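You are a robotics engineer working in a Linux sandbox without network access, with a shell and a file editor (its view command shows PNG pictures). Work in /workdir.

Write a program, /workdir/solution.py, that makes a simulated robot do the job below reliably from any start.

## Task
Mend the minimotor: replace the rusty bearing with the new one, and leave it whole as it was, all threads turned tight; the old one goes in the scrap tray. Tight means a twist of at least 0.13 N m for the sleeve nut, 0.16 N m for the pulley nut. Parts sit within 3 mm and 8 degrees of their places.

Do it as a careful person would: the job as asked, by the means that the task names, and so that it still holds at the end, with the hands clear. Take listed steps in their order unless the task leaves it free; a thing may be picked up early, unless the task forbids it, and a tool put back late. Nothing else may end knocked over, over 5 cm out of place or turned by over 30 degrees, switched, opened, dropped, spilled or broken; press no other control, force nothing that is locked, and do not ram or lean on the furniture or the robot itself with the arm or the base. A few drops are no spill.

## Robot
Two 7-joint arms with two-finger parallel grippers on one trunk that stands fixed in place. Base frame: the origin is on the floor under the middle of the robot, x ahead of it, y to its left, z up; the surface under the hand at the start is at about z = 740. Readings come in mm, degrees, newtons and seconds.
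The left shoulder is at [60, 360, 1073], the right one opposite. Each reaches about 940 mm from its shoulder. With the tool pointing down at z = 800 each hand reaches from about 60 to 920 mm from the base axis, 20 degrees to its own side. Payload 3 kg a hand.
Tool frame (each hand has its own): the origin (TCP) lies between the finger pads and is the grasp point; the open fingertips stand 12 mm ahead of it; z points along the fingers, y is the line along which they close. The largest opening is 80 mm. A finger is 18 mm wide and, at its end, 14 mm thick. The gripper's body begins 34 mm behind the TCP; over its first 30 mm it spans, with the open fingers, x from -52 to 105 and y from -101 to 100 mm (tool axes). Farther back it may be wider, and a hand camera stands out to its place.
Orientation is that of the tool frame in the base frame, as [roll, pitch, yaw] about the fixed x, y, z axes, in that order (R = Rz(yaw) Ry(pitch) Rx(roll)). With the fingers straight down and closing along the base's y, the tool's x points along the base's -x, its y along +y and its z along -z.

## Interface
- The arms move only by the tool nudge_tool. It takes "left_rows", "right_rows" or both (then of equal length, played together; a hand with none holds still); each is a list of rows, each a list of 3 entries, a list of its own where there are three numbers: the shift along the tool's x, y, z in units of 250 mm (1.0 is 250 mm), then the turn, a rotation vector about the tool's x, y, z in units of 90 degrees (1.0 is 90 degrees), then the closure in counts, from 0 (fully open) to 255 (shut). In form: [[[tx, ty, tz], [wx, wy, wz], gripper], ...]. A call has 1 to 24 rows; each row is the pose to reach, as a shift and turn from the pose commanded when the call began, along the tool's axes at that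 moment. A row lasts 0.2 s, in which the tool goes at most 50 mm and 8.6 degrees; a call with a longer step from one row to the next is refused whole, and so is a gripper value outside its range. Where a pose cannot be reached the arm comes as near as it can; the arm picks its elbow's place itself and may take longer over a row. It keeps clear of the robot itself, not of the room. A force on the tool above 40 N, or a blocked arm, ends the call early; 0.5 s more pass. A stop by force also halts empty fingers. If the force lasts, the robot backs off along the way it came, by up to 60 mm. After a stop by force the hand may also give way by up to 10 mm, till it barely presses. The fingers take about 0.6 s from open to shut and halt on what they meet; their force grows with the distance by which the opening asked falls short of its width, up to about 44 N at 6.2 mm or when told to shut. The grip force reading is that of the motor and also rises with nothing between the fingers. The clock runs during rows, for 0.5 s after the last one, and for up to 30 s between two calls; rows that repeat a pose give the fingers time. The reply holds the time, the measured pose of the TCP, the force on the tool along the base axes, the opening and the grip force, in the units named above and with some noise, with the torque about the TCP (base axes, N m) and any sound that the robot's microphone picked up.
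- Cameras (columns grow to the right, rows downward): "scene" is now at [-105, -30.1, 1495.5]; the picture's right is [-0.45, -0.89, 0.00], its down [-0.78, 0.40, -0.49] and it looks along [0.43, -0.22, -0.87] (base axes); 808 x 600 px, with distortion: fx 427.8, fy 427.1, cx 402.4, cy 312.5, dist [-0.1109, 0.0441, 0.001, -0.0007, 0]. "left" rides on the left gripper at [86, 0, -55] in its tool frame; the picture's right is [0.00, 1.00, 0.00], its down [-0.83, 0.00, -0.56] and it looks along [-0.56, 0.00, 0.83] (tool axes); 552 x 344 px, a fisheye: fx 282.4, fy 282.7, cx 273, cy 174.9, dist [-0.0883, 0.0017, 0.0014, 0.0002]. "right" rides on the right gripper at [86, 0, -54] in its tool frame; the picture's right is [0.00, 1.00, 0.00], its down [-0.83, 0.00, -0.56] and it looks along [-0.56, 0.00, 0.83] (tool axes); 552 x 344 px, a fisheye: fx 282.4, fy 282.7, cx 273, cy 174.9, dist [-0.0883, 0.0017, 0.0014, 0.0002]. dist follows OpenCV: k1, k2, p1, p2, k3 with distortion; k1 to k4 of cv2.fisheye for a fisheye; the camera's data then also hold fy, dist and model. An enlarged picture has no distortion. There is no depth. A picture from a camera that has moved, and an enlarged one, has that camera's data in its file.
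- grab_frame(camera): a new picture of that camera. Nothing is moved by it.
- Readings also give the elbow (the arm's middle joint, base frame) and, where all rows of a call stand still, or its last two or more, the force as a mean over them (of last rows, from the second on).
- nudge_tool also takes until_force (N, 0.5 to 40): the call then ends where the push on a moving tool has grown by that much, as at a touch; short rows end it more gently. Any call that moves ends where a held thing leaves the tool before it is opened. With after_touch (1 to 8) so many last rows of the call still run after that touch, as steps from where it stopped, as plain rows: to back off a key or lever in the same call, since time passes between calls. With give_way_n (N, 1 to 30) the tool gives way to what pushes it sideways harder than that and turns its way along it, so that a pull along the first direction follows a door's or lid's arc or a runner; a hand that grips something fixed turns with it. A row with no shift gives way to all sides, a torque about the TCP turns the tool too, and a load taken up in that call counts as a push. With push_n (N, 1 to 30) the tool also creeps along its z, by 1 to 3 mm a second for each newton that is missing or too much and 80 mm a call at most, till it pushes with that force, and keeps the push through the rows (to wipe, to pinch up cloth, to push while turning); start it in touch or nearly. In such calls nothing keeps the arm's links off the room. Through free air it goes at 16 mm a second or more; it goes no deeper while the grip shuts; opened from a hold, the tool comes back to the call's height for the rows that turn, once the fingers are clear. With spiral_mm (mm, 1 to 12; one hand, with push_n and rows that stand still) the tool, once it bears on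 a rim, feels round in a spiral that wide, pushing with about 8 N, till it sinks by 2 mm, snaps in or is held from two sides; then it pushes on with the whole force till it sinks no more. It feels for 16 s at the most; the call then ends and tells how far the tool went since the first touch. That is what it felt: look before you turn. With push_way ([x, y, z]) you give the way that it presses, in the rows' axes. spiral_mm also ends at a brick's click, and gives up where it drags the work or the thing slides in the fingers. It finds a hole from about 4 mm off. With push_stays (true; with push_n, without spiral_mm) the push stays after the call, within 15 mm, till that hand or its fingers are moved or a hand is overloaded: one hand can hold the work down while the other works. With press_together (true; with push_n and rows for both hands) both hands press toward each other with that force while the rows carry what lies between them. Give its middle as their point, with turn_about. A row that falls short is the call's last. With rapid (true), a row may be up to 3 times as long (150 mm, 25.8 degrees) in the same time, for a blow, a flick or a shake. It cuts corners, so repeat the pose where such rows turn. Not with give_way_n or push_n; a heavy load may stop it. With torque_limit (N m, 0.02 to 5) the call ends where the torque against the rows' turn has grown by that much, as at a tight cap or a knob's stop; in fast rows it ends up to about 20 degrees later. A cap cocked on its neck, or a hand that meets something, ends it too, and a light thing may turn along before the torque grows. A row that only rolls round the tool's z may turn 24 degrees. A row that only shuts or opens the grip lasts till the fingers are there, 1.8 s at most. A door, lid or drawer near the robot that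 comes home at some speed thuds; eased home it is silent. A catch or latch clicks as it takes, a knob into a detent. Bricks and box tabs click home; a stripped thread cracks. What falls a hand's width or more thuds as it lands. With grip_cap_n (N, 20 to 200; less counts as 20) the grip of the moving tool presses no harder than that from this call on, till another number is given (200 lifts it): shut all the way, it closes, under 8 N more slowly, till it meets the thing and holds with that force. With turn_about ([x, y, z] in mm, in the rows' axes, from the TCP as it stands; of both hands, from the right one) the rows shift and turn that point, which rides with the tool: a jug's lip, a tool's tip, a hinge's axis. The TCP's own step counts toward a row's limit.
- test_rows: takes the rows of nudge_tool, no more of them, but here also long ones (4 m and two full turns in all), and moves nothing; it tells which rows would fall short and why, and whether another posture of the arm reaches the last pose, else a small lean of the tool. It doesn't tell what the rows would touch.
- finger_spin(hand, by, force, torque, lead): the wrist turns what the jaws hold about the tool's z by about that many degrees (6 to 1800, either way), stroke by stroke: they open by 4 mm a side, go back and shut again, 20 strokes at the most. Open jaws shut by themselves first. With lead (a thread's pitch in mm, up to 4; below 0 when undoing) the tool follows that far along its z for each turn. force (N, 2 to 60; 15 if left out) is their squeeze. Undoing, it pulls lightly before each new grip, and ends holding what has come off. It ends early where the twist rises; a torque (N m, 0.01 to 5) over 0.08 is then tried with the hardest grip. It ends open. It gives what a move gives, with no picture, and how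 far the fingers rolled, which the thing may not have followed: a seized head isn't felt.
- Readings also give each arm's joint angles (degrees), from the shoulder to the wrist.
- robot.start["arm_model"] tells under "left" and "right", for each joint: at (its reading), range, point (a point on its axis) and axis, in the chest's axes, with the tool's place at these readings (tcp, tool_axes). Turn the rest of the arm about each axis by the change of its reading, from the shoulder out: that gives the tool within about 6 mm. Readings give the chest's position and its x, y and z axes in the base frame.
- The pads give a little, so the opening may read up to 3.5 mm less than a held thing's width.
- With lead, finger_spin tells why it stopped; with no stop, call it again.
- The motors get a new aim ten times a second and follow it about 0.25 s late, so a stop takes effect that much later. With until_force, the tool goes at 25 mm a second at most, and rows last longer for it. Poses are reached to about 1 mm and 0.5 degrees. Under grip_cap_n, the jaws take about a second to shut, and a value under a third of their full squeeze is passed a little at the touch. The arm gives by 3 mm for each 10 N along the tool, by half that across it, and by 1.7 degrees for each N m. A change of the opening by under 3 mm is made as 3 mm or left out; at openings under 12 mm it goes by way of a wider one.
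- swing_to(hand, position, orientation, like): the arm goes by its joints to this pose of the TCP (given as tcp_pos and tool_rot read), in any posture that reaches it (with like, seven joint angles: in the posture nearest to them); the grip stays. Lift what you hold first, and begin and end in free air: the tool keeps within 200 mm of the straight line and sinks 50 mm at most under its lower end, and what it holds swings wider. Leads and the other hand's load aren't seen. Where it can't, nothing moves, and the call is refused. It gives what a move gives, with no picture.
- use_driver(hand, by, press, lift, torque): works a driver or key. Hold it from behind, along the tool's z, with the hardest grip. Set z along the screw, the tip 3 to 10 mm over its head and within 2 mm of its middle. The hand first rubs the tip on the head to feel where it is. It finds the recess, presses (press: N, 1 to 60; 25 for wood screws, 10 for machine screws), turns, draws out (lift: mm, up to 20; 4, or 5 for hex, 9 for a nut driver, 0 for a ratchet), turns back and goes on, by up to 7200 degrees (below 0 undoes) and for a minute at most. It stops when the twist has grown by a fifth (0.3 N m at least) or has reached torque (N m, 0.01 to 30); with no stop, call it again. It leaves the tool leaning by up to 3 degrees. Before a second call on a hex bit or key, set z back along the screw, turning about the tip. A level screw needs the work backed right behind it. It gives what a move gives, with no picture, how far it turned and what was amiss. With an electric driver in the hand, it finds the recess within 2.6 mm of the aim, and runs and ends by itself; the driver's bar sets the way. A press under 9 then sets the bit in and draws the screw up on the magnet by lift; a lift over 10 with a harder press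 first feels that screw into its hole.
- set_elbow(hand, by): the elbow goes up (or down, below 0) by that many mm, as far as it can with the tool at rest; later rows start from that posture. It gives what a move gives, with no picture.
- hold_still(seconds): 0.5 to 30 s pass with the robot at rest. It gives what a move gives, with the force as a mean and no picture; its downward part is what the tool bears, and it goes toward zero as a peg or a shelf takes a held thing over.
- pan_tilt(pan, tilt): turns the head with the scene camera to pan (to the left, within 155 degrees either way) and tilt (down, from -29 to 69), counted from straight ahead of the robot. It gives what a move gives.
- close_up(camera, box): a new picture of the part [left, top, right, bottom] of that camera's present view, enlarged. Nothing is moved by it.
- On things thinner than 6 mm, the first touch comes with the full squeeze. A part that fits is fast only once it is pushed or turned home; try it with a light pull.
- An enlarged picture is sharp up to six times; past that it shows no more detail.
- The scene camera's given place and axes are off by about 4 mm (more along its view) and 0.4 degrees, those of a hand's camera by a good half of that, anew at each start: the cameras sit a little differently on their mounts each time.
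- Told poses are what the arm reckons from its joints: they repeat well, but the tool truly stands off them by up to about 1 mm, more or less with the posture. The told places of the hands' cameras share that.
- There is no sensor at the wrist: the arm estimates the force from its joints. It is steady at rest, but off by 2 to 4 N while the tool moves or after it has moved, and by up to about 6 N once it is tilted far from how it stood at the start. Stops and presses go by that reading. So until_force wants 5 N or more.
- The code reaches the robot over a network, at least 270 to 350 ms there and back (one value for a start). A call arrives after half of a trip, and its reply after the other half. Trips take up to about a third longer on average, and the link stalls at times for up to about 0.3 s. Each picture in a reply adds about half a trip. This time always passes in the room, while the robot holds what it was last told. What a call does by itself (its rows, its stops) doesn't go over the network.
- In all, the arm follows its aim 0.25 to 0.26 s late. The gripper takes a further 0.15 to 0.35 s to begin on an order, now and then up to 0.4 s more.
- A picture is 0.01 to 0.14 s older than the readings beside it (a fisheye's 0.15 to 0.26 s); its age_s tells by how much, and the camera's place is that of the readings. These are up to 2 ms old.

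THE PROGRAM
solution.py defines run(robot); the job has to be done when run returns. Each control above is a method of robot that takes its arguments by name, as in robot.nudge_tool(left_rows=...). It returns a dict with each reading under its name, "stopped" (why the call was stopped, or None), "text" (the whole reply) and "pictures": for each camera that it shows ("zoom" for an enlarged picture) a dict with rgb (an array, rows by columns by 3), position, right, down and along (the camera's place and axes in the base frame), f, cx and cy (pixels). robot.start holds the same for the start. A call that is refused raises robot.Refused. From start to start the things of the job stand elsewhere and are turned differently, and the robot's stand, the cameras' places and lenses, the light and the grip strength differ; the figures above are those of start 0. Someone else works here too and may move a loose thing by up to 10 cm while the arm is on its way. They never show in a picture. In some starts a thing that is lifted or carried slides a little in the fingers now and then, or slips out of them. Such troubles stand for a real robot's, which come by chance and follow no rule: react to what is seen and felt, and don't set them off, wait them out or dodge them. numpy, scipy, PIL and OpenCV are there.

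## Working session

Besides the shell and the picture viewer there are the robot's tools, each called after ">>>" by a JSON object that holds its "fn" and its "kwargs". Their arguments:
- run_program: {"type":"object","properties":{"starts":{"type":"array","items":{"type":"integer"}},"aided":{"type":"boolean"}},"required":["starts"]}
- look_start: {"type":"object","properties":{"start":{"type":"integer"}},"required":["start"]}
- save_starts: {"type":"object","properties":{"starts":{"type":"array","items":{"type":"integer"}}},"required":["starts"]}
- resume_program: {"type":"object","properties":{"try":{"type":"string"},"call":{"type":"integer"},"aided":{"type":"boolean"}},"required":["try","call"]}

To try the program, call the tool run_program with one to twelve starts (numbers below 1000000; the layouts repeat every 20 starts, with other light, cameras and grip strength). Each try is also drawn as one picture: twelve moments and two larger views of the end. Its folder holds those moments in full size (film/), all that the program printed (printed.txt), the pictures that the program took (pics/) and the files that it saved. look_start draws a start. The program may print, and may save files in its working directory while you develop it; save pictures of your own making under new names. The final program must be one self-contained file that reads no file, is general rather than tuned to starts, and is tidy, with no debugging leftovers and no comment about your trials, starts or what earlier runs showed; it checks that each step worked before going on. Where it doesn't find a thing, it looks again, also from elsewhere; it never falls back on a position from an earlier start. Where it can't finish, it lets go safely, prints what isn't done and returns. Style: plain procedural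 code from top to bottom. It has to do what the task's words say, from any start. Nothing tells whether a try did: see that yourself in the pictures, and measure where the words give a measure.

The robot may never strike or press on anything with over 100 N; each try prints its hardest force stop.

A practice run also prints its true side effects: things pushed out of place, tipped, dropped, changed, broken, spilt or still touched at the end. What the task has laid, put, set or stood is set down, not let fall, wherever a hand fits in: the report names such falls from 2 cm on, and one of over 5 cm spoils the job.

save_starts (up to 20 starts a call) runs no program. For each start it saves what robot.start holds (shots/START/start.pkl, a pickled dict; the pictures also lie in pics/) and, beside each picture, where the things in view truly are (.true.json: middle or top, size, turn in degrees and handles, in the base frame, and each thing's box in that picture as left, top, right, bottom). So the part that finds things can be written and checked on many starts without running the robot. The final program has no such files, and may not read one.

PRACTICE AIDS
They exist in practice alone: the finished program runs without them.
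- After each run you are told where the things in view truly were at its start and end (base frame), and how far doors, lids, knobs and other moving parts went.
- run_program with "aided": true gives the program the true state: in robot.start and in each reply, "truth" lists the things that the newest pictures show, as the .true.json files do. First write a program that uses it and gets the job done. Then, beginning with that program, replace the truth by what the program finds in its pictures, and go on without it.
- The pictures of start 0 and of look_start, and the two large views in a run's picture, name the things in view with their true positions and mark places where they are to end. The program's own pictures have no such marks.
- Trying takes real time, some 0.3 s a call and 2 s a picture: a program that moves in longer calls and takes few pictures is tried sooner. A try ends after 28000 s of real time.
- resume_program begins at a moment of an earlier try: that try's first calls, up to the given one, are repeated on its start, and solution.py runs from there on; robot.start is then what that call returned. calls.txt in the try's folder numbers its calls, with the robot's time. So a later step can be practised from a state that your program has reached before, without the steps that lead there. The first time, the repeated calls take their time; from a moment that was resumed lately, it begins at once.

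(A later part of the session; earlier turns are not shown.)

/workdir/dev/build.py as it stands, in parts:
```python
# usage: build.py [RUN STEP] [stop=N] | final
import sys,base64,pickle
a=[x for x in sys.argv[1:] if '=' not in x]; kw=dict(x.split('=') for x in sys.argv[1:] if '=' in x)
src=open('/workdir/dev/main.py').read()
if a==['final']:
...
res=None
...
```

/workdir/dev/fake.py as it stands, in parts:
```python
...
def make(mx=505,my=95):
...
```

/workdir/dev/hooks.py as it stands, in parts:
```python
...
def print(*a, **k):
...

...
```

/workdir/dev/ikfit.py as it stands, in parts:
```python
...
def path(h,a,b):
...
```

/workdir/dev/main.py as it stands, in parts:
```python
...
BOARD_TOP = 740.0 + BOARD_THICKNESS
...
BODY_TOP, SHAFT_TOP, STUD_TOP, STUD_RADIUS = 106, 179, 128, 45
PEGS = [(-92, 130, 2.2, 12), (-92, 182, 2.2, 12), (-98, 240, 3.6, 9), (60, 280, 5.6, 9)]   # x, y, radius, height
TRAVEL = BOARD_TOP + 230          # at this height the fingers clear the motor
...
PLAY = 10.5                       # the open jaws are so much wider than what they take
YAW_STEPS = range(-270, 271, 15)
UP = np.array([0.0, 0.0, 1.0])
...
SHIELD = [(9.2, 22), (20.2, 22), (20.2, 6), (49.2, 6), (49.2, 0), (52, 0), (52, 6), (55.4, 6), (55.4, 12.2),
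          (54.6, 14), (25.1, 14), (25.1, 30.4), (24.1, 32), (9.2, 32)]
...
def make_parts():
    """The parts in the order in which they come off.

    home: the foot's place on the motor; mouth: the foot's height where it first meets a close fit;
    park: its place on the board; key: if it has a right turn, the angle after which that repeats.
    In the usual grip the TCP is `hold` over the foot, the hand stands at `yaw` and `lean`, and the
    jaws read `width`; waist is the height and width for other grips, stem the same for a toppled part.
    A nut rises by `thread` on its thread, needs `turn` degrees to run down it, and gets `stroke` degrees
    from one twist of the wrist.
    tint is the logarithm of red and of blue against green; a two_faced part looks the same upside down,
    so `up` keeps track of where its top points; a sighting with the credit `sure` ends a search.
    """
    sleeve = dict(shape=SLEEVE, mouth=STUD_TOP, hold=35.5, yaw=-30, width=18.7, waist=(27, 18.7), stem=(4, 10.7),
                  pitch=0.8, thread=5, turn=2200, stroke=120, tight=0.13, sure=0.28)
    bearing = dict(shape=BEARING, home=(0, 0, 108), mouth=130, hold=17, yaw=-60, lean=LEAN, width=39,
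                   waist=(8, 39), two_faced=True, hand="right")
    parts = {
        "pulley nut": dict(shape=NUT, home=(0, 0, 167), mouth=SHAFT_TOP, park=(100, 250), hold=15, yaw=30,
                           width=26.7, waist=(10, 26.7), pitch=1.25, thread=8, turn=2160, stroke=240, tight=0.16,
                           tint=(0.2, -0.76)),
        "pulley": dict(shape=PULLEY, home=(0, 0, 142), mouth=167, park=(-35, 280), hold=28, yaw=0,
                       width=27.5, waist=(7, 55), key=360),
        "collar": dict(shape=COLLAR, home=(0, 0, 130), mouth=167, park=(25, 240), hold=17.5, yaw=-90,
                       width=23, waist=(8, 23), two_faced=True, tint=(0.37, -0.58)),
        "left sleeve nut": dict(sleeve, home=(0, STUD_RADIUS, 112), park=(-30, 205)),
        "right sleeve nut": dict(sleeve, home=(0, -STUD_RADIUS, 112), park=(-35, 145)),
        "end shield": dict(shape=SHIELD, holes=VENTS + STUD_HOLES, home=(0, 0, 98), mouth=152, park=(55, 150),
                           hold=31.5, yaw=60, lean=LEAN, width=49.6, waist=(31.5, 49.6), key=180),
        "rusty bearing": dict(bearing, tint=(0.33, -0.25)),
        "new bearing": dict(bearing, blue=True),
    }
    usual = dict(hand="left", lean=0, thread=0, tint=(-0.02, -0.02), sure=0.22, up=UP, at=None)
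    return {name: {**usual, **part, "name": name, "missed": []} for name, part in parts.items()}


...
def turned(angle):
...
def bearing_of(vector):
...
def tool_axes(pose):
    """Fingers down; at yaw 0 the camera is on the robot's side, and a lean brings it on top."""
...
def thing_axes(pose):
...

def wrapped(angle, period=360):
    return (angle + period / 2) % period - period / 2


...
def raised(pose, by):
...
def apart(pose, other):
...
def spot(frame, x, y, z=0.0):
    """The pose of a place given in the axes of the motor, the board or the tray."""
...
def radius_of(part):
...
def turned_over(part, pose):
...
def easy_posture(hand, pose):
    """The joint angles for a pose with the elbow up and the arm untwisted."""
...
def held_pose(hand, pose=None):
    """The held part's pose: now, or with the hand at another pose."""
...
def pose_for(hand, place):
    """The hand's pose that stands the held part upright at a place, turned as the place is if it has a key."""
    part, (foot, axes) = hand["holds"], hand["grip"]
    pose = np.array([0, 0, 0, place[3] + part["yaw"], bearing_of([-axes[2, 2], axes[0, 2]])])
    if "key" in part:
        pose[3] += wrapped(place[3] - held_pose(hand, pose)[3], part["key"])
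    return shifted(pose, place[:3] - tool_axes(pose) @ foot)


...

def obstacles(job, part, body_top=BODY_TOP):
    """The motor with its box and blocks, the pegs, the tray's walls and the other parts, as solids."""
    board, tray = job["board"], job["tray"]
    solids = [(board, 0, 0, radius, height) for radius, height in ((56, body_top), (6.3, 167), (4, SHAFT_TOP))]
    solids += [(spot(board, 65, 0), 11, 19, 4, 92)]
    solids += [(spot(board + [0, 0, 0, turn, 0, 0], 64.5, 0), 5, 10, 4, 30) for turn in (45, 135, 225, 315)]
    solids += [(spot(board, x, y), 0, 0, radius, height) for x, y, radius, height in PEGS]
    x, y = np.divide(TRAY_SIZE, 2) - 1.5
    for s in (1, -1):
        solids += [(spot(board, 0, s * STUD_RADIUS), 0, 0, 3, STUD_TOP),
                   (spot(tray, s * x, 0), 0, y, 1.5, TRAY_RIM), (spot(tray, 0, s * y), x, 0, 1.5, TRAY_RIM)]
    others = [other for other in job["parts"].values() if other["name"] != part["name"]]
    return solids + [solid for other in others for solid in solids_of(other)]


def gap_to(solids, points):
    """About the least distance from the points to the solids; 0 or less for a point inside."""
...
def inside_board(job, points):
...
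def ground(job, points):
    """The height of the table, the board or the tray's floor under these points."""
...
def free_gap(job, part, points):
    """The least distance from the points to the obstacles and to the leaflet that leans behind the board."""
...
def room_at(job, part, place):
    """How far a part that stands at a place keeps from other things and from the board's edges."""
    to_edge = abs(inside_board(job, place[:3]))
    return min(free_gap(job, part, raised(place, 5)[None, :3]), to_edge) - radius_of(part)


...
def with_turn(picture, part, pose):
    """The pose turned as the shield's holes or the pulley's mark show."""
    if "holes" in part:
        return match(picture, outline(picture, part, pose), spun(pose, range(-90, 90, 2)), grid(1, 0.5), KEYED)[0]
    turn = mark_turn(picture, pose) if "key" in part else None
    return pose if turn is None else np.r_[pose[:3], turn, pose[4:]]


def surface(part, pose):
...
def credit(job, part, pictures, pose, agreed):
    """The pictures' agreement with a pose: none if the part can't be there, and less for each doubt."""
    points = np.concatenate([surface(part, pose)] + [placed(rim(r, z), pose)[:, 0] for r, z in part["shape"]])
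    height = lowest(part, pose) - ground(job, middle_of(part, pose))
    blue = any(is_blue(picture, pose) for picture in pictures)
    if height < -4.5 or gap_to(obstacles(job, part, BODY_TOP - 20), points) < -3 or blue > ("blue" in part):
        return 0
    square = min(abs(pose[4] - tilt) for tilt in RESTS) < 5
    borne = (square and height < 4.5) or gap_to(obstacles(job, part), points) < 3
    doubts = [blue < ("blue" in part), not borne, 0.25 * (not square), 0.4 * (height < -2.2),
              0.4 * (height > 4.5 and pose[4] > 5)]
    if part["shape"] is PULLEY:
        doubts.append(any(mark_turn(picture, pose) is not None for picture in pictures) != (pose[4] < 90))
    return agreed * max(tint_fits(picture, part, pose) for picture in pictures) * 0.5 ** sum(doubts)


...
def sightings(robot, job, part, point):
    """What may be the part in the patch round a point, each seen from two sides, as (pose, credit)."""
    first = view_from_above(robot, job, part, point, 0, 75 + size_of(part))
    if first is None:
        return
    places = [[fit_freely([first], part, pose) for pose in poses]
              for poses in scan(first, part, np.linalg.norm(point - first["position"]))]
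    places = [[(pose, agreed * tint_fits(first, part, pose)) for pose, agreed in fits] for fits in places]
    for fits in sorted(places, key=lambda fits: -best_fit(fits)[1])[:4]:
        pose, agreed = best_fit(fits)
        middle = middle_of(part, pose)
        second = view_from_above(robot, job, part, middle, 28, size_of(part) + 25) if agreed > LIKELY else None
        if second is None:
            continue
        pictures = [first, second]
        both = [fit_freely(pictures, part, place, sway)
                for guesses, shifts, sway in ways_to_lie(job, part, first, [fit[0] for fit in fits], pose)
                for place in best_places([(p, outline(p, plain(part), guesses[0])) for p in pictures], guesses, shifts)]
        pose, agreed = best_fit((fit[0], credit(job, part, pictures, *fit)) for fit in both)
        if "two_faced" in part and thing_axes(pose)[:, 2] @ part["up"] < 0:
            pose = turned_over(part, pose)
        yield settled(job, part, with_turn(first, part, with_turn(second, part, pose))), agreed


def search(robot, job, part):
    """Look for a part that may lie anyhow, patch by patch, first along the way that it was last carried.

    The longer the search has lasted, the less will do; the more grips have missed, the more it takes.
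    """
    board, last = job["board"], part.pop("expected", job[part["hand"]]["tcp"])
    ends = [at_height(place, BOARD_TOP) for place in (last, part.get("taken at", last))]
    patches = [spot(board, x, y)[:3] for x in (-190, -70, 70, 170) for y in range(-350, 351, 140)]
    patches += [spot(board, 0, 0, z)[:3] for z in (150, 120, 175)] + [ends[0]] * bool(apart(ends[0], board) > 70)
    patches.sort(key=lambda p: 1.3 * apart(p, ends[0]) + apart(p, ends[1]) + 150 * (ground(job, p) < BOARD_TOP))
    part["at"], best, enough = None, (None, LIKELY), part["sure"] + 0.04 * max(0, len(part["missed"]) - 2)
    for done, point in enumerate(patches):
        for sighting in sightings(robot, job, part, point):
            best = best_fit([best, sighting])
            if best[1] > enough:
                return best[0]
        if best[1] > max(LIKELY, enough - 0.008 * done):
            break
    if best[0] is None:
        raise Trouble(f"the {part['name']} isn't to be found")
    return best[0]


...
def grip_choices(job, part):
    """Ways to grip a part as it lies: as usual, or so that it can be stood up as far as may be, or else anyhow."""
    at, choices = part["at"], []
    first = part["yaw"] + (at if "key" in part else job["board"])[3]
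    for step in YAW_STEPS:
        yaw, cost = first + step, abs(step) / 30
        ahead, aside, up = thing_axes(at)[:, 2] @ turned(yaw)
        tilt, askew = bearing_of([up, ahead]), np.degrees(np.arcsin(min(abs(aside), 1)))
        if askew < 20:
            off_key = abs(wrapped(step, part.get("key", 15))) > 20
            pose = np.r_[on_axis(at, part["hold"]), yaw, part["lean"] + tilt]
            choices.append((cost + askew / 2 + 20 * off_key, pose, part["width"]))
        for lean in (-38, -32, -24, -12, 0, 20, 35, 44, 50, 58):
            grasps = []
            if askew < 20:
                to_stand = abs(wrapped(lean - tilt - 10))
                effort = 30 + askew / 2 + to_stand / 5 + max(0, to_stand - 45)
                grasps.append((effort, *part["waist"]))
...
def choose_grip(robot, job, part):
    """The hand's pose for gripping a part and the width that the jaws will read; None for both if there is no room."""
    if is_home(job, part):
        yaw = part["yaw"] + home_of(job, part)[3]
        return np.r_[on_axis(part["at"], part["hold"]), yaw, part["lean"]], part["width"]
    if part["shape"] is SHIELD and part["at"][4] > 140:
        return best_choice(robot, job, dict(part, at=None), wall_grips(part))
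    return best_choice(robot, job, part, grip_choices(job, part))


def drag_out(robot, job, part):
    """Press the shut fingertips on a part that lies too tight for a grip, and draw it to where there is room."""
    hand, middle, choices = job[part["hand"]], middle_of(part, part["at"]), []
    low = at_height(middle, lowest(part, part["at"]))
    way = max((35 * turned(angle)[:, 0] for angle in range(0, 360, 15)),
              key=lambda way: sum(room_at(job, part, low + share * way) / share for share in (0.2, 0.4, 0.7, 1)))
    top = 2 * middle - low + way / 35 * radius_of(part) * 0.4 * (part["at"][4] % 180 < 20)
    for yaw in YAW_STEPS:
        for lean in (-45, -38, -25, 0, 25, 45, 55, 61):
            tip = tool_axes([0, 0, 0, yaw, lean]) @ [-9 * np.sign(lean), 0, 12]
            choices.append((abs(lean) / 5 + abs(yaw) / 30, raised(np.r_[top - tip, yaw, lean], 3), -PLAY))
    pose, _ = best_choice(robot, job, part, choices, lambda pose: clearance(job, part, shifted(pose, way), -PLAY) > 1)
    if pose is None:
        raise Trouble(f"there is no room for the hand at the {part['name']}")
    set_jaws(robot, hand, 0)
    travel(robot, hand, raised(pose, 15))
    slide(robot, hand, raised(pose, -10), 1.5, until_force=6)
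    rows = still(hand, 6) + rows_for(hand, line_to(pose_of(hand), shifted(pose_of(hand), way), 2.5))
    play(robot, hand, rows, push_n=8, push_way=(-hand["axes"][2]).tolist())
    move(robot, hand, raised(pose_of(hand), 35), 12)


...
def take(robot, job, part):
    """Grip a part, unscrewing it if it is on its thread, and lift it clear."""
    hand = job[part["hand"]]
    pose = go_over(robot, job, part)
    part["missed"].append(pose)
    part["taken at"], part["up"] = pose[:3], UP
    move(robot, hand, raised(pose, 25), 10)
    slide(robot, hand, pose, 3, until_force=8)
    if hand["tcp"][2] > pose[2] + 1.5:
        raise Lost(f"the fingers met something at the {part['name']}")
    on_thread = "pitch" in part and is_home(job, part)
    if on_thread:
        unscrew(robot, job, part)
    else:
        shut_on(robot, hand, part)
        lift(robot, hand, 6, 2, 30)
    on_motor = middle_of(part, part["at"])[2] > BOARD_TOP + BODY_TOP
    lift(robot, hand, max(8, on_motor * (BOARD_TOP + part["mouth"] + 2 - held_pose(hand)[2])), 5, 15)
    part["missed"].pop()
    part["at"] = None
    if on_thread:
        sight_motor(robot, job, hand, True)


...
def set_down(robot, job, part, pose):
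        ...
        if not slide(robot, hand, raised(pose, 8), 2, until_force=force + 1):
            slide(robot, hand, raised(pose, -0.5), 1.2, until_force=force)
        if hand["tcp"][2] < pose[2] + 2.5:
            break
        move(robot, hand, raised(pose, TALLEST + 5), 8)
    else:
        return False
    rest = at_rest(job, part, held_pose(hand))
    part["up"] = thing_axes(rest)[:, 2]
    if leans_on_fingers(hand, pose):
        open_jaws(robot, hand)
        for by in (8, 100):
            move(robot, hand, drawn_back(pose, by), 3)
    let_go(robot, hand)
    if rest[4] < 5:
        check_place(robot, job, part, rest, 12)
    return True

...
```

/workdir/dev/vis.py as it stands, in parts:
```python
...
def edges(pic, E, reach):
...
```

```bash
cd /workdir && python3 - <<'EOF'
s=open('dev/main.py').read()
def rep(a,b,n=1):
    global s
    assert s.count(a)==n,(s.count(a),a)
    s=s.replace(a,b)
rep('''def obstacles(job, part, body_top=BODY_TOP):
    """The motor with its box and blocks, the pegs, the tray's walls and the other parts, as solids."""
    board, tray = job["board"], job["tray"]
    solids = [(board, 0, 0, radius, height) for radius, height in ((56, body_top), (6.3, 167), (4, SHAFT_TOP))]
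    solids += [(spot(board, 65, 0), 11, 19, 4, 92)]
''','''def motor_box(job, low, high):
    """The outline of the box that overhangs the board behind the motor, as a solid between two heights."""
    return spot(job["board"], 65, 0, low), 11, 19, 4, high - low


def obstacles(job, part, hollow=False):
    """The motor with its box and blocks, the pegs, the tray's walls and the other parts, as solids.

    With hollow, the recess in the open motor and the space under its box count as free.
    """
    board, tray = job["board"], job["tray"]
    solids = [(board, 0, 0, r, height) for r, height in ((56, BODY_TOP - 20 * hollow), (6.3, 167), (4, SHAFT_TOP))]
    solids += [motor_box(job, BOX_FOOT * hollow, BOX_TOP)]
''')
rep('obstacles(job, part, BODY_TOP - 20)','obstacles(job, part, hollow=True)')
rep('''PEGS = [''','''BOX_FOOT, BOX_TOP = 40, 92
PEGS = [''')
rep('''    if part["shape"] is SHIELD and part["at"][4] > 140:
''','''    if gap_to([motor_box(job, 0, BOX_FOOT)], surface(part, part["at"])) < 0:
        return None, None
    if part["shape"] is SHIELD and part["at"][4] > 140:
''')
rep('''    patches.sort(key=lambda p: 1.3 * apart(p, ends[0]) + apart(p, ends[1]) + 150 * (ground(job, p) < BOARD_TOP))
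''','''    level = min(BOARD_TOP, ground(job, ends[0]))
    patches.sort(key=lambda p: 1.3 * apart(p, ends[0]) + apart(p, ends[1]) + 150 * (ground(job, p) < level))
''')
# keyed parts keep their facing
rep('waist=(7, 55), key=360)','waist=(7, 55), keyed=True)')
rep('''waist=(31.5, 49.6), key=180),''','''waist=(31.5, 49.6), keyed=True, sure=0.28),''')
rep('''    park: its place on the board; key: if it has a right turn, the angle after which that repeats.
''','''    park: its place on the board; a keyed part has to go back turned as it was.
''')
rep('''    tint is the logarithm of red and of blue against green; a two_faced part looks the same upside down,
    so `up` keeps track of where its top points; a sighting with the credit `sure` ends a search.
''','''    tint is the logarithm of red and of blue against green; a sighting with the credit `sure` ends a search.
    A two_faced part looks the same upside down, and the shield the same after half a turn, so `up` and
    `facing` keep track of where a part's top points and how it is turned.
''')
rep('up=UP, at=None)','up=UP, facing=0, at=None)')
rep('''turned as the place is if it has a key."""''','''turned as the place is if it is keyed."""''')
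rep('''    if "key" in part:
        pose[3] += wrapped(place[3] - held_pose(hand, pose)[3], part["key"])
''','''    if "keyed" in part:
        pose[3] += wrapped(place[3] - held_pose(hand, pose)[3])
''')
rep('if "key" in part else None','if "keyed" in part else None')
rep('(at if "key" in part else job["board"])','(at if "keyed" in part else job["board"])')
rep('''off_key = abs(wrapped(step, part.get("key", 15))) > 20''','''off_key = "keyed" in part and abs(wrapped(step)) > 20''')
rep('''def wrapped(angle, period=360):
    return (angle + period / 2) % period - period / 2
''','''def wrapped(angle):
    return (angle + 180) % 360 - 180
''')
rep('''            pose = turned_over(part, pose)
        yield''','''            pose = turned_over(part, pose)
        pose = np.r_[pose[:3], part["facing"], pose[4:]]
        yield''')
rep('''    part["taken at"], part["up"] = pose[:3], UP
''','''    part["taken at"], part["up"], part["facing"] = pose[:3], UP, part["at"][3]
''')
rep('''    part["up"] = thing_axes(rest)[:, 2]
''','''    part["up"], part["facing"] = thing_axes(rest)[:, 2], rest[3]
''')
open('dev/main.py','w').write(s)
EOF
grep -n '"key"\|wrapped(.*, [0-9p]' dev/main.py dev/hooks.py | cut -c1-140; awk 'length>120' dev/main.py
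cat runs/0{3,4}*/log.txt | grep "SIGHTING.*end shield" | awk '{for(i=1;i<=NF;i++) if($i=="credit") print $(i+1)}' | sort -n | awk '$1>0.12' | tr '\n' ' '; echo; sed -n 1,30p dev/fake.py | cut -c1-200
```

```text
dev/main.py:267:    return np.r_[tcp, wound + wrapped(bearing_of(axes[:, 1]) - 90 - wound), bearing_of([-axes[2, 2], axes[2, 0]])]
dev/main.py:441:        pose[3] += wrapped(place[3] - held_pose(hand, pose)[3])
dev/main.py:1000:            choices.append((abs(wrapped(yaw - inwards)) + abs(yaw - pose_of(hand)[3]) / 4, pose, 69))
0.13 0.13 0.14 0.14 0.15 0.15 0.15 0.16 0.16 0.17 0.17 0.19 0.19 0.19 0.20 0.21 0.21 0.22 0.26 0.31 0.35 0.36 0.37 0.39 0.39 0.40 0.41 0.43 0.43 0.44 0.44 0.45 0.46 0.46 0.46 0.47 0.49 0.50 0.50 0.50 0.50 0.51 0.51 0.51 0.51 0.51 0.51 0.52 0.52 0.52 0.52 0.52 0.53 0.53 0.53 0.54 0.54 0.54 0.55 0.55 0.55 0.55 0.56 0.57 0.57 0.58 0.58 0.59 0.60 0.61 0.61 0.61 0.61 0.63 0.63 0.64 0.66 
import sys,pickle,time; sys.path.insert(0,'/workdir/dev')
import numpy as np, main as M
np.set_printoptions(precision=1, suppress=True, linewidth=200)
class Robot:
    start=pickle.load(open('/workdir/shots/0/start.pkl','rb'))
    def test_rows(self,**k): return dict(text='ok')
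def make(mx=505,my=95):
    r=Robot(); job=dict(parts=M.make_parts(),left=M.make_hand(r,'left',1),right=M.make_hand(r,'right',-1))
    b=M.upright(mx,my,757); job['board']=b; job['tray']=M.spot(b,-5,-255)
    for h in ('left','right'): job[h]['motor']=b.copy()
    for p in job['parts'].values(): p['at']=None if 'blue' in p else M.home_of(job,p)
    return r,job
def grab(job,part,pose,width):
    h=job[part['hand']]; h['tcp'],h['axes']=pose[:3].copy(),M.tool_axes(pose); h['aim']=h['tcp'],h['axes']; h['wrist']=(pose[3]-M.azimuth(h,pose))*h['side']
    h['gauge']=width; h['squeeze']=40; h['width']=width; h['opening']=0
    M.shut_on(None,h,part); part['at']=None; return h
```

```bash
cd /workdir && cat > /tmp/ub.py <<'EOF'
import sys; sys.path.insert(0,'/workdir/dev')
from fake import *
class Stop(Exception): pass
def sj(robot,hand,o): raise Stop
M.set_jaws=sj
bc=M.best_choice; last={}
def b2(*a,**k):
    r=bc(*a,**k); last['r']=r; return r
M.best_choice=b2
for mx,my in ((455,195),(555,145),(455,-5)):
  for name,xy in (('new bearing',(89,-9)),('new bearing',(80,0)),('new bearing',(90,-35)),('new bearing',(103,0)),('new bearing',(72,-20)),('new bearing',(10,-80)),('new bearing',(-80,0)),('collar',(75,20)),('pulley nut',(80,10)),('pulley',(92,25))):
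    r,job=make(mx,my); job['left']['wall']=job['right']['wall']=my-586
    for p in job['parts'].values(): p['at']=None
    part=job['parts'][name]; part['at']=M.spot(job['board'],*xy); h=job[part['hand']]
    pose0=np.array([mx+20,my+100*h['side'],987,0,0.]); h['joints']=list(M.easy_posture(h,pose0)); h['tcp'],h['axes']=pose0[:3],M.tool_axes(pose0); h['aim']=h['tcp'],h['axes']
    g=M.choose_grip(r,job,part)[0]
    if g is not None: print(mx,my,name,xy,'grip',g[3:]); continue
    try: M.drag_out(r,job,part)
    except Stop: print(mx,my,name,xy,'drag',last['r'][0]-[mx,my,757,0,0])
    except M.Trouble as e: print(mx,my,name,xy,'NONE')
EOF
time python3 /tmp/ub.py
```

```text
455 195 new bearing (89, -9) NONE
455 195 new bearing (80, 0) NONE
455 195 new bearing (90, -35) drag [ 87.3 -41.5  29.7 -30.   25. ]
455 195 new bearing (103, 0) drag [99.9  8.  29.7  0.  25. ]
455 195 new bearing (72, -20) NONE
455 195 new bearing (10, -80) drag [ 11.5 -89.5  29.8 -45.   45. ]
455 195 new bearing (-80, 0) grip [180.  42.]
455 195 collar (75, 20) NONE
455 195 pulley nut (80, 10) NONE
455 195 pulley (92, 25) drag [89.3 34.7 41.5 30.  25. ]
555 145 new bearing (89, -9) NONE
555 145 new bearing (80, 0) NONE
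555 145 new bearing (90, -35) drag [ 87.3 -41.5  29.7 -30.   25. ]
555 145 new bearing (103, 0) drag [99.9  8.  29.7  0.  25. ]
555 145 new bearing (72, -20) NONE
555 145 new bearing (10, -80) drag [ 11.5 -89.5  29.8 -45.   45. ]
555 145 new bearing (-80, 0) grip [180.  42.]
555 145 collar (75, 20) NONE
555 145 pulley nut (80, 10) NONE
555 145 pulley (92, 25) drag [89.3 34.7 41.5 30.  25. ]
455 -5 new bearing (89, -9) NONE
455 -5 new bearing (80, 0) NONE
455 -5 new bearing (90, -35) drag [ 87.3 -41.5  29.7 -30.   25. ]
455 -5 new bearing (103, 0) drag [99.9  8.  29.7  0.  25. ]
455 -5 new bearing (72, -20) NONE
455 -5 new bearing (10, -80) grip [-75.  44.]
455 -5 new bearing (-80, 0) grip [180.  42.]
455 -5 collar (75, 20) NONE
455 -5 pulley nut (80, 10) NONE
455 -5 pulley (92, 25) drag [89.3 34.7 41.5 30.  25. ]
real	0m28.236s
user	0m28.083s
sys	0m0.075s
```

```bash
cd /workdir && python3 - <<'EOF'
s=open('dev/main.py').read()
def rep(a,b,n=1):
    global s
    assert s.count(a)==n,(s.count(a),a)
    s=s.replace(a,b)
rep('''def motor_box(job, low, high):
    """The outline of the box that overhangs the board behind the motor, as a solid between two heights."""
    return spot(job["board"], 65, 0, low), 11, 19, 4, high - low


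def obstacles(job, part, hollow=False):
    """The motor with its box and blocks, the pegs, the tray's walls and the other parts, as solids.

    With hollow, the recess in the open motor and the space under its box count as free.
    """
    board, tray = job["board"], job["tray"]
    solids = [(board, 0, 0, r, height) for r, height in ((56, BODY_TOP - 20 * hollow), (6.3, 167), (4, SHAFT_TOP))]
    solids += [motor_box(job, BOX_FOOT * hollow, BOX_TOP)]
''','''def motor_box(job, low, high):
    """The outline of the box that overhangs the board behind the motor, as a solid between two heights."""
    return spot(job["board"], 65, 0, low), 11, 19, 4, high - low


def obstacles(job, part, body_top=BODY_TOP):
    """The motor with its box and blocks, the pegs, the tray's walls and the other parts, as solids."""
    board, tray = job["board"], job["tray"]
    solids = [(board, 0, 0, radius, height) for radius, height in ((56, body_top), (6.3, 167), (4, SHAFT_TOP))]
    solids += [motor_box(job, BOX_FOOT, BOX_TOP)]
''')
rep('obstacles(job, part, hollow=True)','obstacles(job, part, BODY_TOP - 20)')
rep('''    """How far a part that stands at a place keeps from other things and from the board's edges."""
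    to_edge = abs(inside_board(job, place[:3]))
    return min(free_gap(job, part, raised(place, 5)[None, :3]), to_edge) - radius_of(part)
''','''    """How far a part that stands at a place keeps from other things, the overhang and the board's edges."""
    point = raised(place, 5)[None, :3]
    return min(free_gap(job, part, point), gap_to([motor_box(job, 0, BOX_FOOT)], point),
               abs(inside_board(job, place[:3]))) - radius_of(part)
''')
rep('''    top = 2 * middle - low + way / 35 * radius_of(part) * 0.4 * (part["at"][4] % 180 < 20)
    for yaw in YAW_STEPS:
        for lean in (-45, -38, -25, 0, 25, 45, 55, 61):
            tip = tool_axes([0, 0, 0, yaw, lean]) @ [-9 * np.sign(lean), 0, 12]
            choices.append((abs(lean) / 5 + abs(yaw) / 30, raised(np.r_[top - tip, yaw, lean], 3), -PLAY))
''','''    outwards = turned(bearing_of(middle - job["board"][:3]))[:, 0]
    for rank, aside in enumerate((0.4 * way / 35, 0.7 * outwards)):
        top = 2 * middle - low + aside * radius_of(part) * (part["at"][4] % 180 < 20)
        for yaw in YAW_STEPS:
            for lean in (-45, -38, -25, 0, 12, 25, 35, 45, 55, 61):
                tip = tool_axes([0, 0, 0, yaw, lean]) @ [-9 * np.sign(lean), 0, 12]
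                choices.append((abs(lean) / 5 + abs(yaw) / 30 + 10 * rank, raised(np.r_[top - tip, yaw, lean], 3),
                                -PLAY))
''')
open('dev/main.py','w').write(s)
EOF
sed -i 's/for mx,my in .*/for mx,my in ((455,195),(555,145)):/; s/last\[.r.\]=r; return r/last["r"]=r; last["s"]=a[4] if len(a)>4 else None; return r/' /tmp/ub.py; sed -i "s/except Stop: print(\(.*\))$/except Stop: print(\1,'way',[c.cell_contents for c in last['s'].__closure__ if isinstance(c.cell_contents,np.ndarray)])/" /tmp/ub.py; time python3 /tmp/ub.py
```

```text
455 195 new bearing (89, -9) drag [ 89.9 -15.9  29.7   0.   25. ] way [array([ 17.5, -30.3,   0. ])]
455 195 new bearing (80, 0) NONE
455 195 new bearing (90, -35) drag [ 87.  -42.2  29.7 -15.   25. ] way [array([ -0., -35.,   0.])]
455 195 new bearing (103, 0) drag [99.9  8.  29.7  0.  25. ] way [array([ 0., 35.,  0.])]
455 195 new bearing (72, -20) NONE
455 195 new bearing (10, -80) drag [ 11.5 -89.5  29.8 -45.   45. ] way [array([ -0., -35.,   0.])]
455 195 new bearing (-80, 0) grip [180.  42.]
455 195 collar (75, 20) NONE
455 195 pulley nut (80, 10) NONE
455 195 pulley (92, 25) drag [89.3 34.7 41.5 30.  25. ] way [array([ 0., 35.,  0.])]
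555 145 new bearing (89, -9) drag [ 89.9 -15.9  29.7   0.   25. ] way [array([ 17.5, -30.3,   0. ])]
555 145 new bearing (80, 0) NONE
555 145 new bearing (90, -35) drag [ 87.  -42.2  29.7 -15.   25. ] way [array([ -0., -35.,   0.])]
555 145 new bearing (103, 0) drag [99.9  8.  29.7  0.  25. ] way [array([ 0., 35.,  0.])]
555 145 new bearing (72, -20) NONE
555 145 new bearing (10, -80) drag [ 11.5 -89.5  29.8 -45.   45. ] way [array([ -0., -35.,   0.])]
555 145 new bearing (-80, 0) grip [180.  42.]
555 145 collar (75, 20) NONE
555 145 pulley nut (80, 10) NONE
555 145 pulley (92, 25) drag [89.3 34.7 41.5 30.  25. ] way [array([ 0., 35.,  0.])]
real	0m21.002s
user	0m21.116s
sys	0m0.059s
```

```bash
cd /workdir && cp dev/main.py dev/main_v3j.py && awk 'length>120' dev/main.py | wc -l && wc -l dev/main.py dev/main_v3h.py && cp dev/main_v3h.py /tmp/safe_solution.py && python3 dev/build.py extra=dev/x_move.py seed=3 limit=2200 && python3 -c "import ast;ast.parse(open('solution.py').read());print('ok')"
```

```text
0
  1637 dev/main.py
  1594 dev/main_v3h.py
  3231 total
ok
```

```bash
cd /workdir && diff dev/main_v3h.py dev/main.py | head -500
```

```text
22a23
> BOX_FOOT, BOX_TOP = 40, 92
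28a30
> TALLEST = 32                      # no part that stands on the board is higher than this
52c54
<     park: its place on the board; key: if it has a right turn, the angle after which that repeats.
---
>     park: its place on the board; a keyed part has to go back turned as it was.
57,58c59,61
<     tint is the logarithm of red and of blue against green; a two_faced part looks the same upside down,
<     so `up` keeps track of where its top points; a sighting with the credit `sure` ends a search.
---
>     tint is the logarithm of red and of blue against green; a sighting with the credit `sure` ends a search.
>     A two_faced part looks the same upside down, and the shield the same after half a turn, so `up` and
>     `facing` keep track of where a part's top points and how it is turned.
69c72
<                        width=27.5, waist=(7, 55), key=360),
---
>                        width=27.5, waist=(7, 55), keyed=True),
75c78
<                            hold=31.5, yaw=60, lean=LEAN, width=49.6, waist=(31.5, 49.6), key=180),
---
>                            hold=31.5, yaw=60, lean=LEAN, width=49.6, waist=(31.5, 49.6), keyed=True, sure=0.28),
79c82
<     usual = dict(hand="left", lean=0, thread=0, tint=(-0.02, -0.02), sure=0.22, up=UP, at=None)
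---
>     usual = dict(hand="left", lean=0, thread=0, tint=(-0.02, -0.02), sure=0.22, up=UP, facing=0, at=None)
133,134c136,137
< def wrapped(angle, period=360):
<     return (angle + period / 2) % period - period / 2
---
> def wrapped(angle):
>     return (angle + 180) % 360 - 180
314a318,329
> def eased_in(rows):
>     """The rows, with more ahead of them if the first one alone would turn the hand too far."""
>     shift, turn, opening = rows[0]
>     shares = np.linspace(0, 1, int(np.linalg.norm(turn) / 8.4) + 2)[1:-1]
>     return ([(share * shift, share * turn, opening) for share in shares] + rows)[:24]
> 
> 
> def is_at(hand, pose, slack):
>     askew = np.degrees(Rotation.from_matrix(hand["axes"].T @ tool_axes(pose)).magnitude())
>     return np.linalg.norm(hand["tcp"] - pose[:3]) < slack and askew < slack + 2
> 
> 
319,320c334
<         part_way = (poses + [goal])[done:done + 20]
<         if done and np.linalg.norm(hand["tcp"] - poses[done - 1][:3]) > 5:
---
>         if done and not is_at(hand, poses[done - 1], 5):
322c336
<         if play(robot, hand, rows_for(hand, part_way), **options)["stopped"]:
---
>         if play(robot, hand, eased_in(rows_for(hand, (poses + [goal])[done:done + 20])), **options)["stopped"]:
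334c348
<         if np.linalg.norm(hand["tcp"] - goal[:3]) < 3:
---
>         if is_at(hand, goal, 3):
423c437
<     """The hand's pose that stands the held part upright at a place, turned as the place is if it has a key."""
---
>     """The hand's pose that stands the held part upright at a place, turned as the place is if it is keyed."""
426,427c440,441
<     if "key" in part:
<         pose[3] += wrapped(place[3] - held_pose(hand, pose)[3], part["key"])
---
>     if "keyed" in part:
>         pose[3] += wrapped(place[3] - held_pose(hand, pose)[3])
461a476,480
> def motor_box(job, low, high):
>     """The outline of the box that overhangs the board behind the motor, as a solid between two heights."""
>     return spot(job["board"], 65, 0, low), 11, 19, 4, high - low
> 
> 
466c485
<     solids += [(spot(board, 65, 0), 11, 19, 4, 92)]
---
>     solids += [motor_box(job, BOX_FOOT, BOX_TOP)]
511,513c530,533
<     """How far a part that stands at a place keeps from other things and from the board's edges."""
<     to_edge = abs(inside_board(job, place[:3]))
<     return min(free_gap(job, part, raised(place, 5)[None, :3]), to_edge) - radius_of(part)
---
>     """How far a part that stands at a place keeps from other things, the overhang and the board's edges."""
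>     point = raised(place, 5)[None, :3]
>     return min(free_gap(job, part, point), gap_to([motor_box(job, 0, BOX_FOOT)], point),
>                abs(inside_board(job, place[:3]))) - radius_of(part)
586a607,615
> def tints(colours):
>     return np.log((colours[..., [0, 2]] + 10.0) / (colours[..., [1]] + 10.0))
> 
> 
> def tint_likeness(part, tint):
>     """From 1 down to a quarter, how well a tint suits a part."""
>     return 0.5 ** np.clip((np.linalg.norm(tint - part["tint"], axis=-1) - 0.13) / 0.1, 0, 2)
> 
> 
766c795,796
<     tops = scores.max(0)
---
>     colours = cv2.blur(sample(picture["rgb"], pixels), (5, 5))
>     tops = scores.max(0) * cv2.dilate(tint_likeness(part, tints(colours)), np.ones((21, 21)))
819c849
<     turn = mark_turn(picture, pose) if "key" in part else None
---
>     turn = mark_turn(picture, pose) if "keyed" in part else None
829c859
<     """From 1 down to a quarter, how well the colour at a pose suits the part."""
---
>     """How well the colour at a pose suits the part."""
833,835c863
<     red, green, blue = np.log(sample(picture["rgb"], project(picture, points[None]))[0].T + 10.0)
<     off = np.linalg.norm(np.median([red - green, blue - green], 1) - part["tint"])
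<     return 0.5 ** np.clip((off - 0.13) / 0.1, 0, 2)
---
>     return tint_likeness(part, np.median(tints(sample(picture["rgb"], project(picture, points[None]))[0]), 0))
1048a1077
>         pose = np.r_[pose[:3], part["facing"], pose[4:]]
1061c1090,1091
<     patches.sort(key=lambda p: 1.3 * apart(p, ends[0]) + apart(p, ends[1]) + 150 * (ground(job, p) < BOARD_TOP))
---
>     level = min(BOARD_TOP, ground(job, ends[0]))
>     patches.sort(key=lambda p: 1.3 * apart(p, ends[0]) + apart(p, ends[1]) + 150 * (ground(job, p) < level))
1091c1121
<     first = part["yaw"] + (at if "key" in part else job["board"])[3]
---
>     first = part["yaw"] + (at if "keyed" in part else job["board"])[3]
1097c1127
<             off_key = abs(wrapped(step, part.get("key", 15))) > 20
---
>             off_key = "keyed" in part and abs(wrapped(step)) > 20
1134a1165,1166
>     if gap_to([motor_box(job, 0, BOX_FOOT)], surface(part, part["at"])) < 0:
>         return None, None
1146,1150c1178,1185
<     top = 2 * middle - low + way / 35 * radius_of(part) * 0.4 * (part["at"][4] % 180 < 20)
<     for yaw in YAW_STEPS:
<         for lean in (-45, -38, -25, 0, 25, 45, 55, 61):
<             tip = tool_axes([0, 0, 0, yaw, lean]) @ [-9 * np.sign(lean), 0, 12]
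<             choices.append((abs(lean) / 5 + abs(yaw) / 30, raised(np.r_[top - tip, yaw, lean], 3), -PLAY))
---
>     outwards = turned(bearing_of(middle - job["board"][:3]))[:, 0]
>     for rank, aside in enumerate((0.4 * way / 35, 0.7 * outwards)):
>         top = 2 * middle - low + aside * radius_of(part) * (part["at"][4] % 180 < 20)
>         for yaw in YAW_STEPS:
>             for lean in (-45, -38, -25, 0, 12, 25, 35, 45, 55, 61):
>                 tip = tool_axes([0, 0, 0, yaw, lean]) @ [-9 * np.sign(lean), 0, 12]
>                 choices.append((abs(lean) / 5 + abs(yaw) / 30 + 10 * rank, raised(np.r_[top - tip, yaw, lean], 3),
>                                 -PLAY))
1215c1250
<     part["taken at"], part["up"] = pose[:3], UP
---
>     part["taken at"], part["up"], part["facing"] = pose[:3], UP, part["at"][3]
1364c1399
<     """Lower the held part till it rests and let go; tells whether it was let go."""
---
>     """Lower the held part till it rests and let go, unless something is in the way; tells whether it was let go."""
1366c1401,1404
<     travel(robot, hand, raised(pose, 16))
---
>     try:
>         travel(robot, hand, raised(pose, TALLEST + 5))
>     except OutOfReach:
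>         return False
1374,1375c1412,1414
<         move(robot, hand, raised(pose, 12), 8)
<         slide(robot, hand, raised(pose, -0.5), 1.2, until_force=force)
---
>         move(robot, hand, raised(pose, TALLEST + 3), 8)
>         if not slide(robot, hand, raised(pose, 8), 2, until_force=force + 1):
>             slide(robot, hand, raised(pose, -0.5), 1.2, until_force=force)
1378c1417
<         move(robot, hand, raised(pose, 20), 8)
---
>         move(robot, hand, raised(pose, TALLEST + 5), 8)
1382c1421
<     part["up"] = thing_axes(rest)[:, 2]
---
>     part["up"], part["facing"] = thing_axes(rest)[:, 2], rest[3]
1393,1398c1432,1439
< def free_places(job, part):
<     """Places on the hand's half of the board, the roomiest first."""
<     side = job[part["hand"]]["side"]
<     places = [spot(job["board"], x, y * side) for x in range(-115, 86, 25) for y in range(100, 301, 25)]
<     places = [place for place in places if ground(job, place[:3]) == BOARD_TOP and room_at(job, part, place) > 8]
<     return sorted(places, key=lambda place: -room_at(job, part, place))[:30]
---
> def free_places(job, part, blocked):
>     """Places away from blocked ones, the roomiest first: on the hand's half of the board, then beyond its end."""
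>     board, side = job["board"], job[part["hand"]]["side"]
>     places = [spot(board, x, y * side) for x in range(-115, 86, 25) for y in range(100, 301, 25)]
>     places += [spot(board, x, 420 * side, -BOARD_THICKNESS) for x in (-65, -40, -15)]
>     places = [place for place in places if ground(job, place[:3]) == place[2] and room_at(job, part, place) > 8
>               and all(apart(place, other) > 2 * radius_of(part) + 50 for other in blocked)]
>     return sorted(places, key=lambda place: (-place[2], -room_at(job, part, place)))[:30]
1405c1446
<     places = [own] if usual and room_at(job, part, own) > 8 else []
---
>     places, blocked = [own] if usual and room_at(job, part, own) > 8 else [], []
1417c1458
<             places = free_places(job, part)[5 * max(0, attempt - 1):]
---
>             places = free_places(job, part, blocked)
1419,1420c1460,1463
<         if pose is not None and set_down(robot, job, part, pose):
<             return usual and part["at"] is not None
---
>         if pose is not None:
>             if set_down(robot, job, part, pose):
>                 return usual and part["at"] is not None
>             blocked.append(held_pose(hand, pose))
```

>>> {"fn": "run_program", "kwargs": {"starts": [233,234,235], "aided": true}}

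```text
start 233: the program ran to its end; ended at 1268 s after 598 calls; force stops 0; side effects: none; picture: runs/046_start233/film.png
truly, at the start (base frame, mm): end shield middle [455.0, 195.0, 871.0], turned -90.0 degrees; drive pulley middle [455.0, 195.0, 911.0], turned -90.0 degrees; new bearing middle [528.0, 94.0, 763.0], turned -155.0 degrees; sleeve nut middle [455.0, 240.0, 885.0], turned -90.0 degrees; sleeve nut middle [455.0, 150.0, 885.0], turned -90.0 degrees; pulley nut middle [455.0, 195.0, 931.0], turned -90.0 degrees; rebuild scrap top [450.0, -60.0, 761.0], turned -90.0 degrees; scrap tray middle [450.0, -60.0, 768.0], turned -90.0 degrees; minimotor body middle [467.0, 195.0, 846.0], turned -90.0 degrees; minimotor leaflet middle [751.0, 9.0, 873.0], turned -97.0 degrees
truly, at the end (base frame, mm): end shield middle [454.0, 194.0, 871.0], turned -90.0 degrees; shaft collar middle [454.0, 194.0, 893.0], turned -90.0 degrees; drive pulley middle [455.0, 194.0, 911.0], turned -90.0 degrees; new bearing middle [455.0, 194.0, 871.0], turned 144.0 degrees; sleeve nut middle [454.0, 239.0, 885.0], turned -11.0 degrees; sleeve nut middle [455.0, 149.0, 885.0], turned 3.0 degrees; pulley nut middle [455.0, 194.0, 931.0], turned 150.0 degrees; rusty bearing middle [446.0, -61.0, 767.0], turned 61.0 degrees; rebuild scrap top [450.0, -60.0, 761.0], turned -90.0 degrees; crumpled work shirt middle [678.0, 682.0, 786.0], its own corners (two of the hem, then the upper outer ends) [[636.0, 584.0, 742.0], [654.0, 615.0, 741.0], [718.0, 585.0, 771.0], [704.0, 586.0, 744.0]], the middle of its top edge [700.0, 740.0, 819.0], 13% lying open; shop towel middle [696.0, -332.0, 756.0], its own corners [[722.0, -354.0, 741.0], [756.0, -265.0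, 772.0], [716.0, -225.0, 741.0], [597.0, -439.0, 741.0]], 27% lying open; scrap tray middle [450.0, -60.0, 768.0], turned -90.0 degrees
LAB pulley on collar [5. 3.]
The minimotor has its new bearing and is whole again.
calls 598 clock 1268.3

start 234: the program ran to its end; ended at 1485 s after 725 calls; force stops 0; side effects: none; picture: runs/046_start234/film.png
truly, at the start (base frame, mm): end shield middle [455.0, 95.0, 871.0], turned -90.0 degrees; drive pulley middle [455.0, 95.0, 911.0], turned -90.0 degrees; new bearing middle [332.0, 28.0, 763.0], turned -91.0 degrees; sleeve nut middle [455.0, 140.0, 885.0], turned -90.0 degrees; sleeve nut middle [455.0, 50.0, 885.0], turned -90.0 degrees; pulley nut middle [455.0, 95.0, 931.0], turned -90.0 degrees; rebuild scrap top [370.0, -131.0, 761.0], turned 23.0 degrees; minimotor leaflet middle [735.0, -85.0, 873.0], turned -90.0 degrees; minimotor body middle [467.0, 95.0, 846.0], turned -90.0 degrees; scrap tray middle [370.0, -131.0, 768.0], turned 23.0 degrees; bearing kit board middle [445.0, 95.0, 763.0], turned -90.0 degrees
truly, at the end (base frame, mm): end shield middle [456.0, 94.0, 871.0], turned -89.0 degrees; shaft collar middle [456.0, 94.0, 893.0], turned -88.0 degrees; drive pulley middle [456.0, 94.0, 911.0], turned -89.0 degrees; new bearing middle [456.0, 94.0, 871.0], turned 62.0 degrees; sleeve nut middle [457.0, 49.0, 885.0], turned -48.0 degrees; sleeve nut middle [455.0, 139.0, 885.0], turned 6.0 degrees; pulley nut middle [456.0, 94.0, 931.0], turned 152.0 degrees; rusty bearing middle [375.0, -132.0, 767.0], turned 0.0 degrees; rebuild scrap top [371.0, -131.0, 761.0], turned 23.0 degrees; crumpled work shirt middle [679.0, 582.0, 786.0], its own corners (two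 of the hem, then the upper outer ends) [[636.0, 483.0, 742.0], [655.0, 515.0, 741.0], [719.0, 485.0, 771.0], [705.0, 486.0, 744.0]], the middle of its top edge [700.0, 640.0, 819.0], 13% lying open; shop towel middle [696.0, -433.0, 756.0], its own corners [[722.0, -454.0, 741.0], [756.0, -366.0, 772.0], [716.0, -325.0, 741.0], [597.0, -539.0, 741.0]], 27% lying open
LAB left sleeve nut on end shield [ 12. -46.]
the right sleeve nut slipped out; trying again
The minimotor has its new bearing and is whole again.
calls 725 clock 1484.9

start 235: the program ran to its end; ended at 1329 s after 624 calls; force stops 0; side effects: none; picture: runs/046_start235/film.png
truly, at the start (base frame, mm): end shield middle [455.0, 45.0, 871.0], turned -90.0 degrees; drive pulley middle [455.0, 45.0, 911.0], turned -90.0 degrees; new bearing middle [441.0, -111.0, 763.0], turned 141.0 degrees; sleeve nut middle [455.0, 90.0, 885.0], turned -90.0 degrees; sleeve nut middle [455.0, 0.0, 885.0], turned -90.0 degrees; pulley nut middle [455.0, 45.0, 931.0], turned -90.0 degrees; rebuild scrap top [450.0, -210.0, 761.0], turned -90.0 degrees; minimotor body middle [467.0, 45.0, 846.0], turned -90.0 degrees; minimotor leaflet middle [730.0, -145.0, 873.0], turned -85.0 degrees; scrap tray middle [450.0, -210.0, 768.0], turned -90.0 degrees
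truly, at the end (base frame, mm): end shield middle [456.0, 43.0, 871.0], turned -90.0 degrees; shaft collar middle [455.0, 44.0, 893.0], turned -88.0 degrees; drive pulley middle [455.0, 43.0, 911.0], turned -89.0 degrees; new bearing middle [455.0, 44.0, 871.0], turned 134.0 degrees; sleeve nut middle [455.0, 89.0, 885.0], turned 3.0 degrees; sleeve nut middle [456.0, -1.0, 885.0], turned -18.0 degrees; pulley nut middle [455.0, 44.0, 931.0], turned -106.0 degrees; rusty bearing middle [451.0, -212.0, 767.0], turned -120.0 degrees; rebuild scrap top [450.0, -210.0, 761.0], turned -90.0 degrees; crumpled work shirt middle [679.0, 532.0, 786.0], its own corners (two of the hem, then the upper outer ends) [[636.0, 433.0, 742.0], [655.0, 465.0, 741.0], [719.0, 435.0, 771.0], [705.0, 436.0, 744.0]], the middle of its top edge [700.0, 590.0, 819.0], 13% lying open; shop towel middle [696.0, -483.0, 756.0], its own corners [[722.0, -504.0, 741.0], [756.0, -416.0, 772.0], [716.0, -375.0, 741.0], [597.0, -589.0, 741.0]], 27% lying open; scrap tray middle [450.0, -210.0, 768.0], turned -90.0 degrees; minimotor leaflet middle [730.0, -145.0, 873.0], turned -85.0 degrees
LAB pulley nut on end shield [ 7. 49.]
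the left sleeve nut slipped out; trying again
The minimotor has its new bearing and is whole again.
calls 624 clock 1328.5
```

```bash
cd /workdir && python3 dev/build.py final && cmp solution.py dev/main.py && echo same && grep -n "truth\|open(\|np.save\|imwrite\|pickle\|LAB" solution.py; grep -c "print(" solution.py; python3 -m pyflakes solution.py 2>/dev/null | head; uptime; nproc
```

```text
same
4
 17:22:54 up 21:53,  0 users,  load average: 0.25, 0.11, 0.13
2
```

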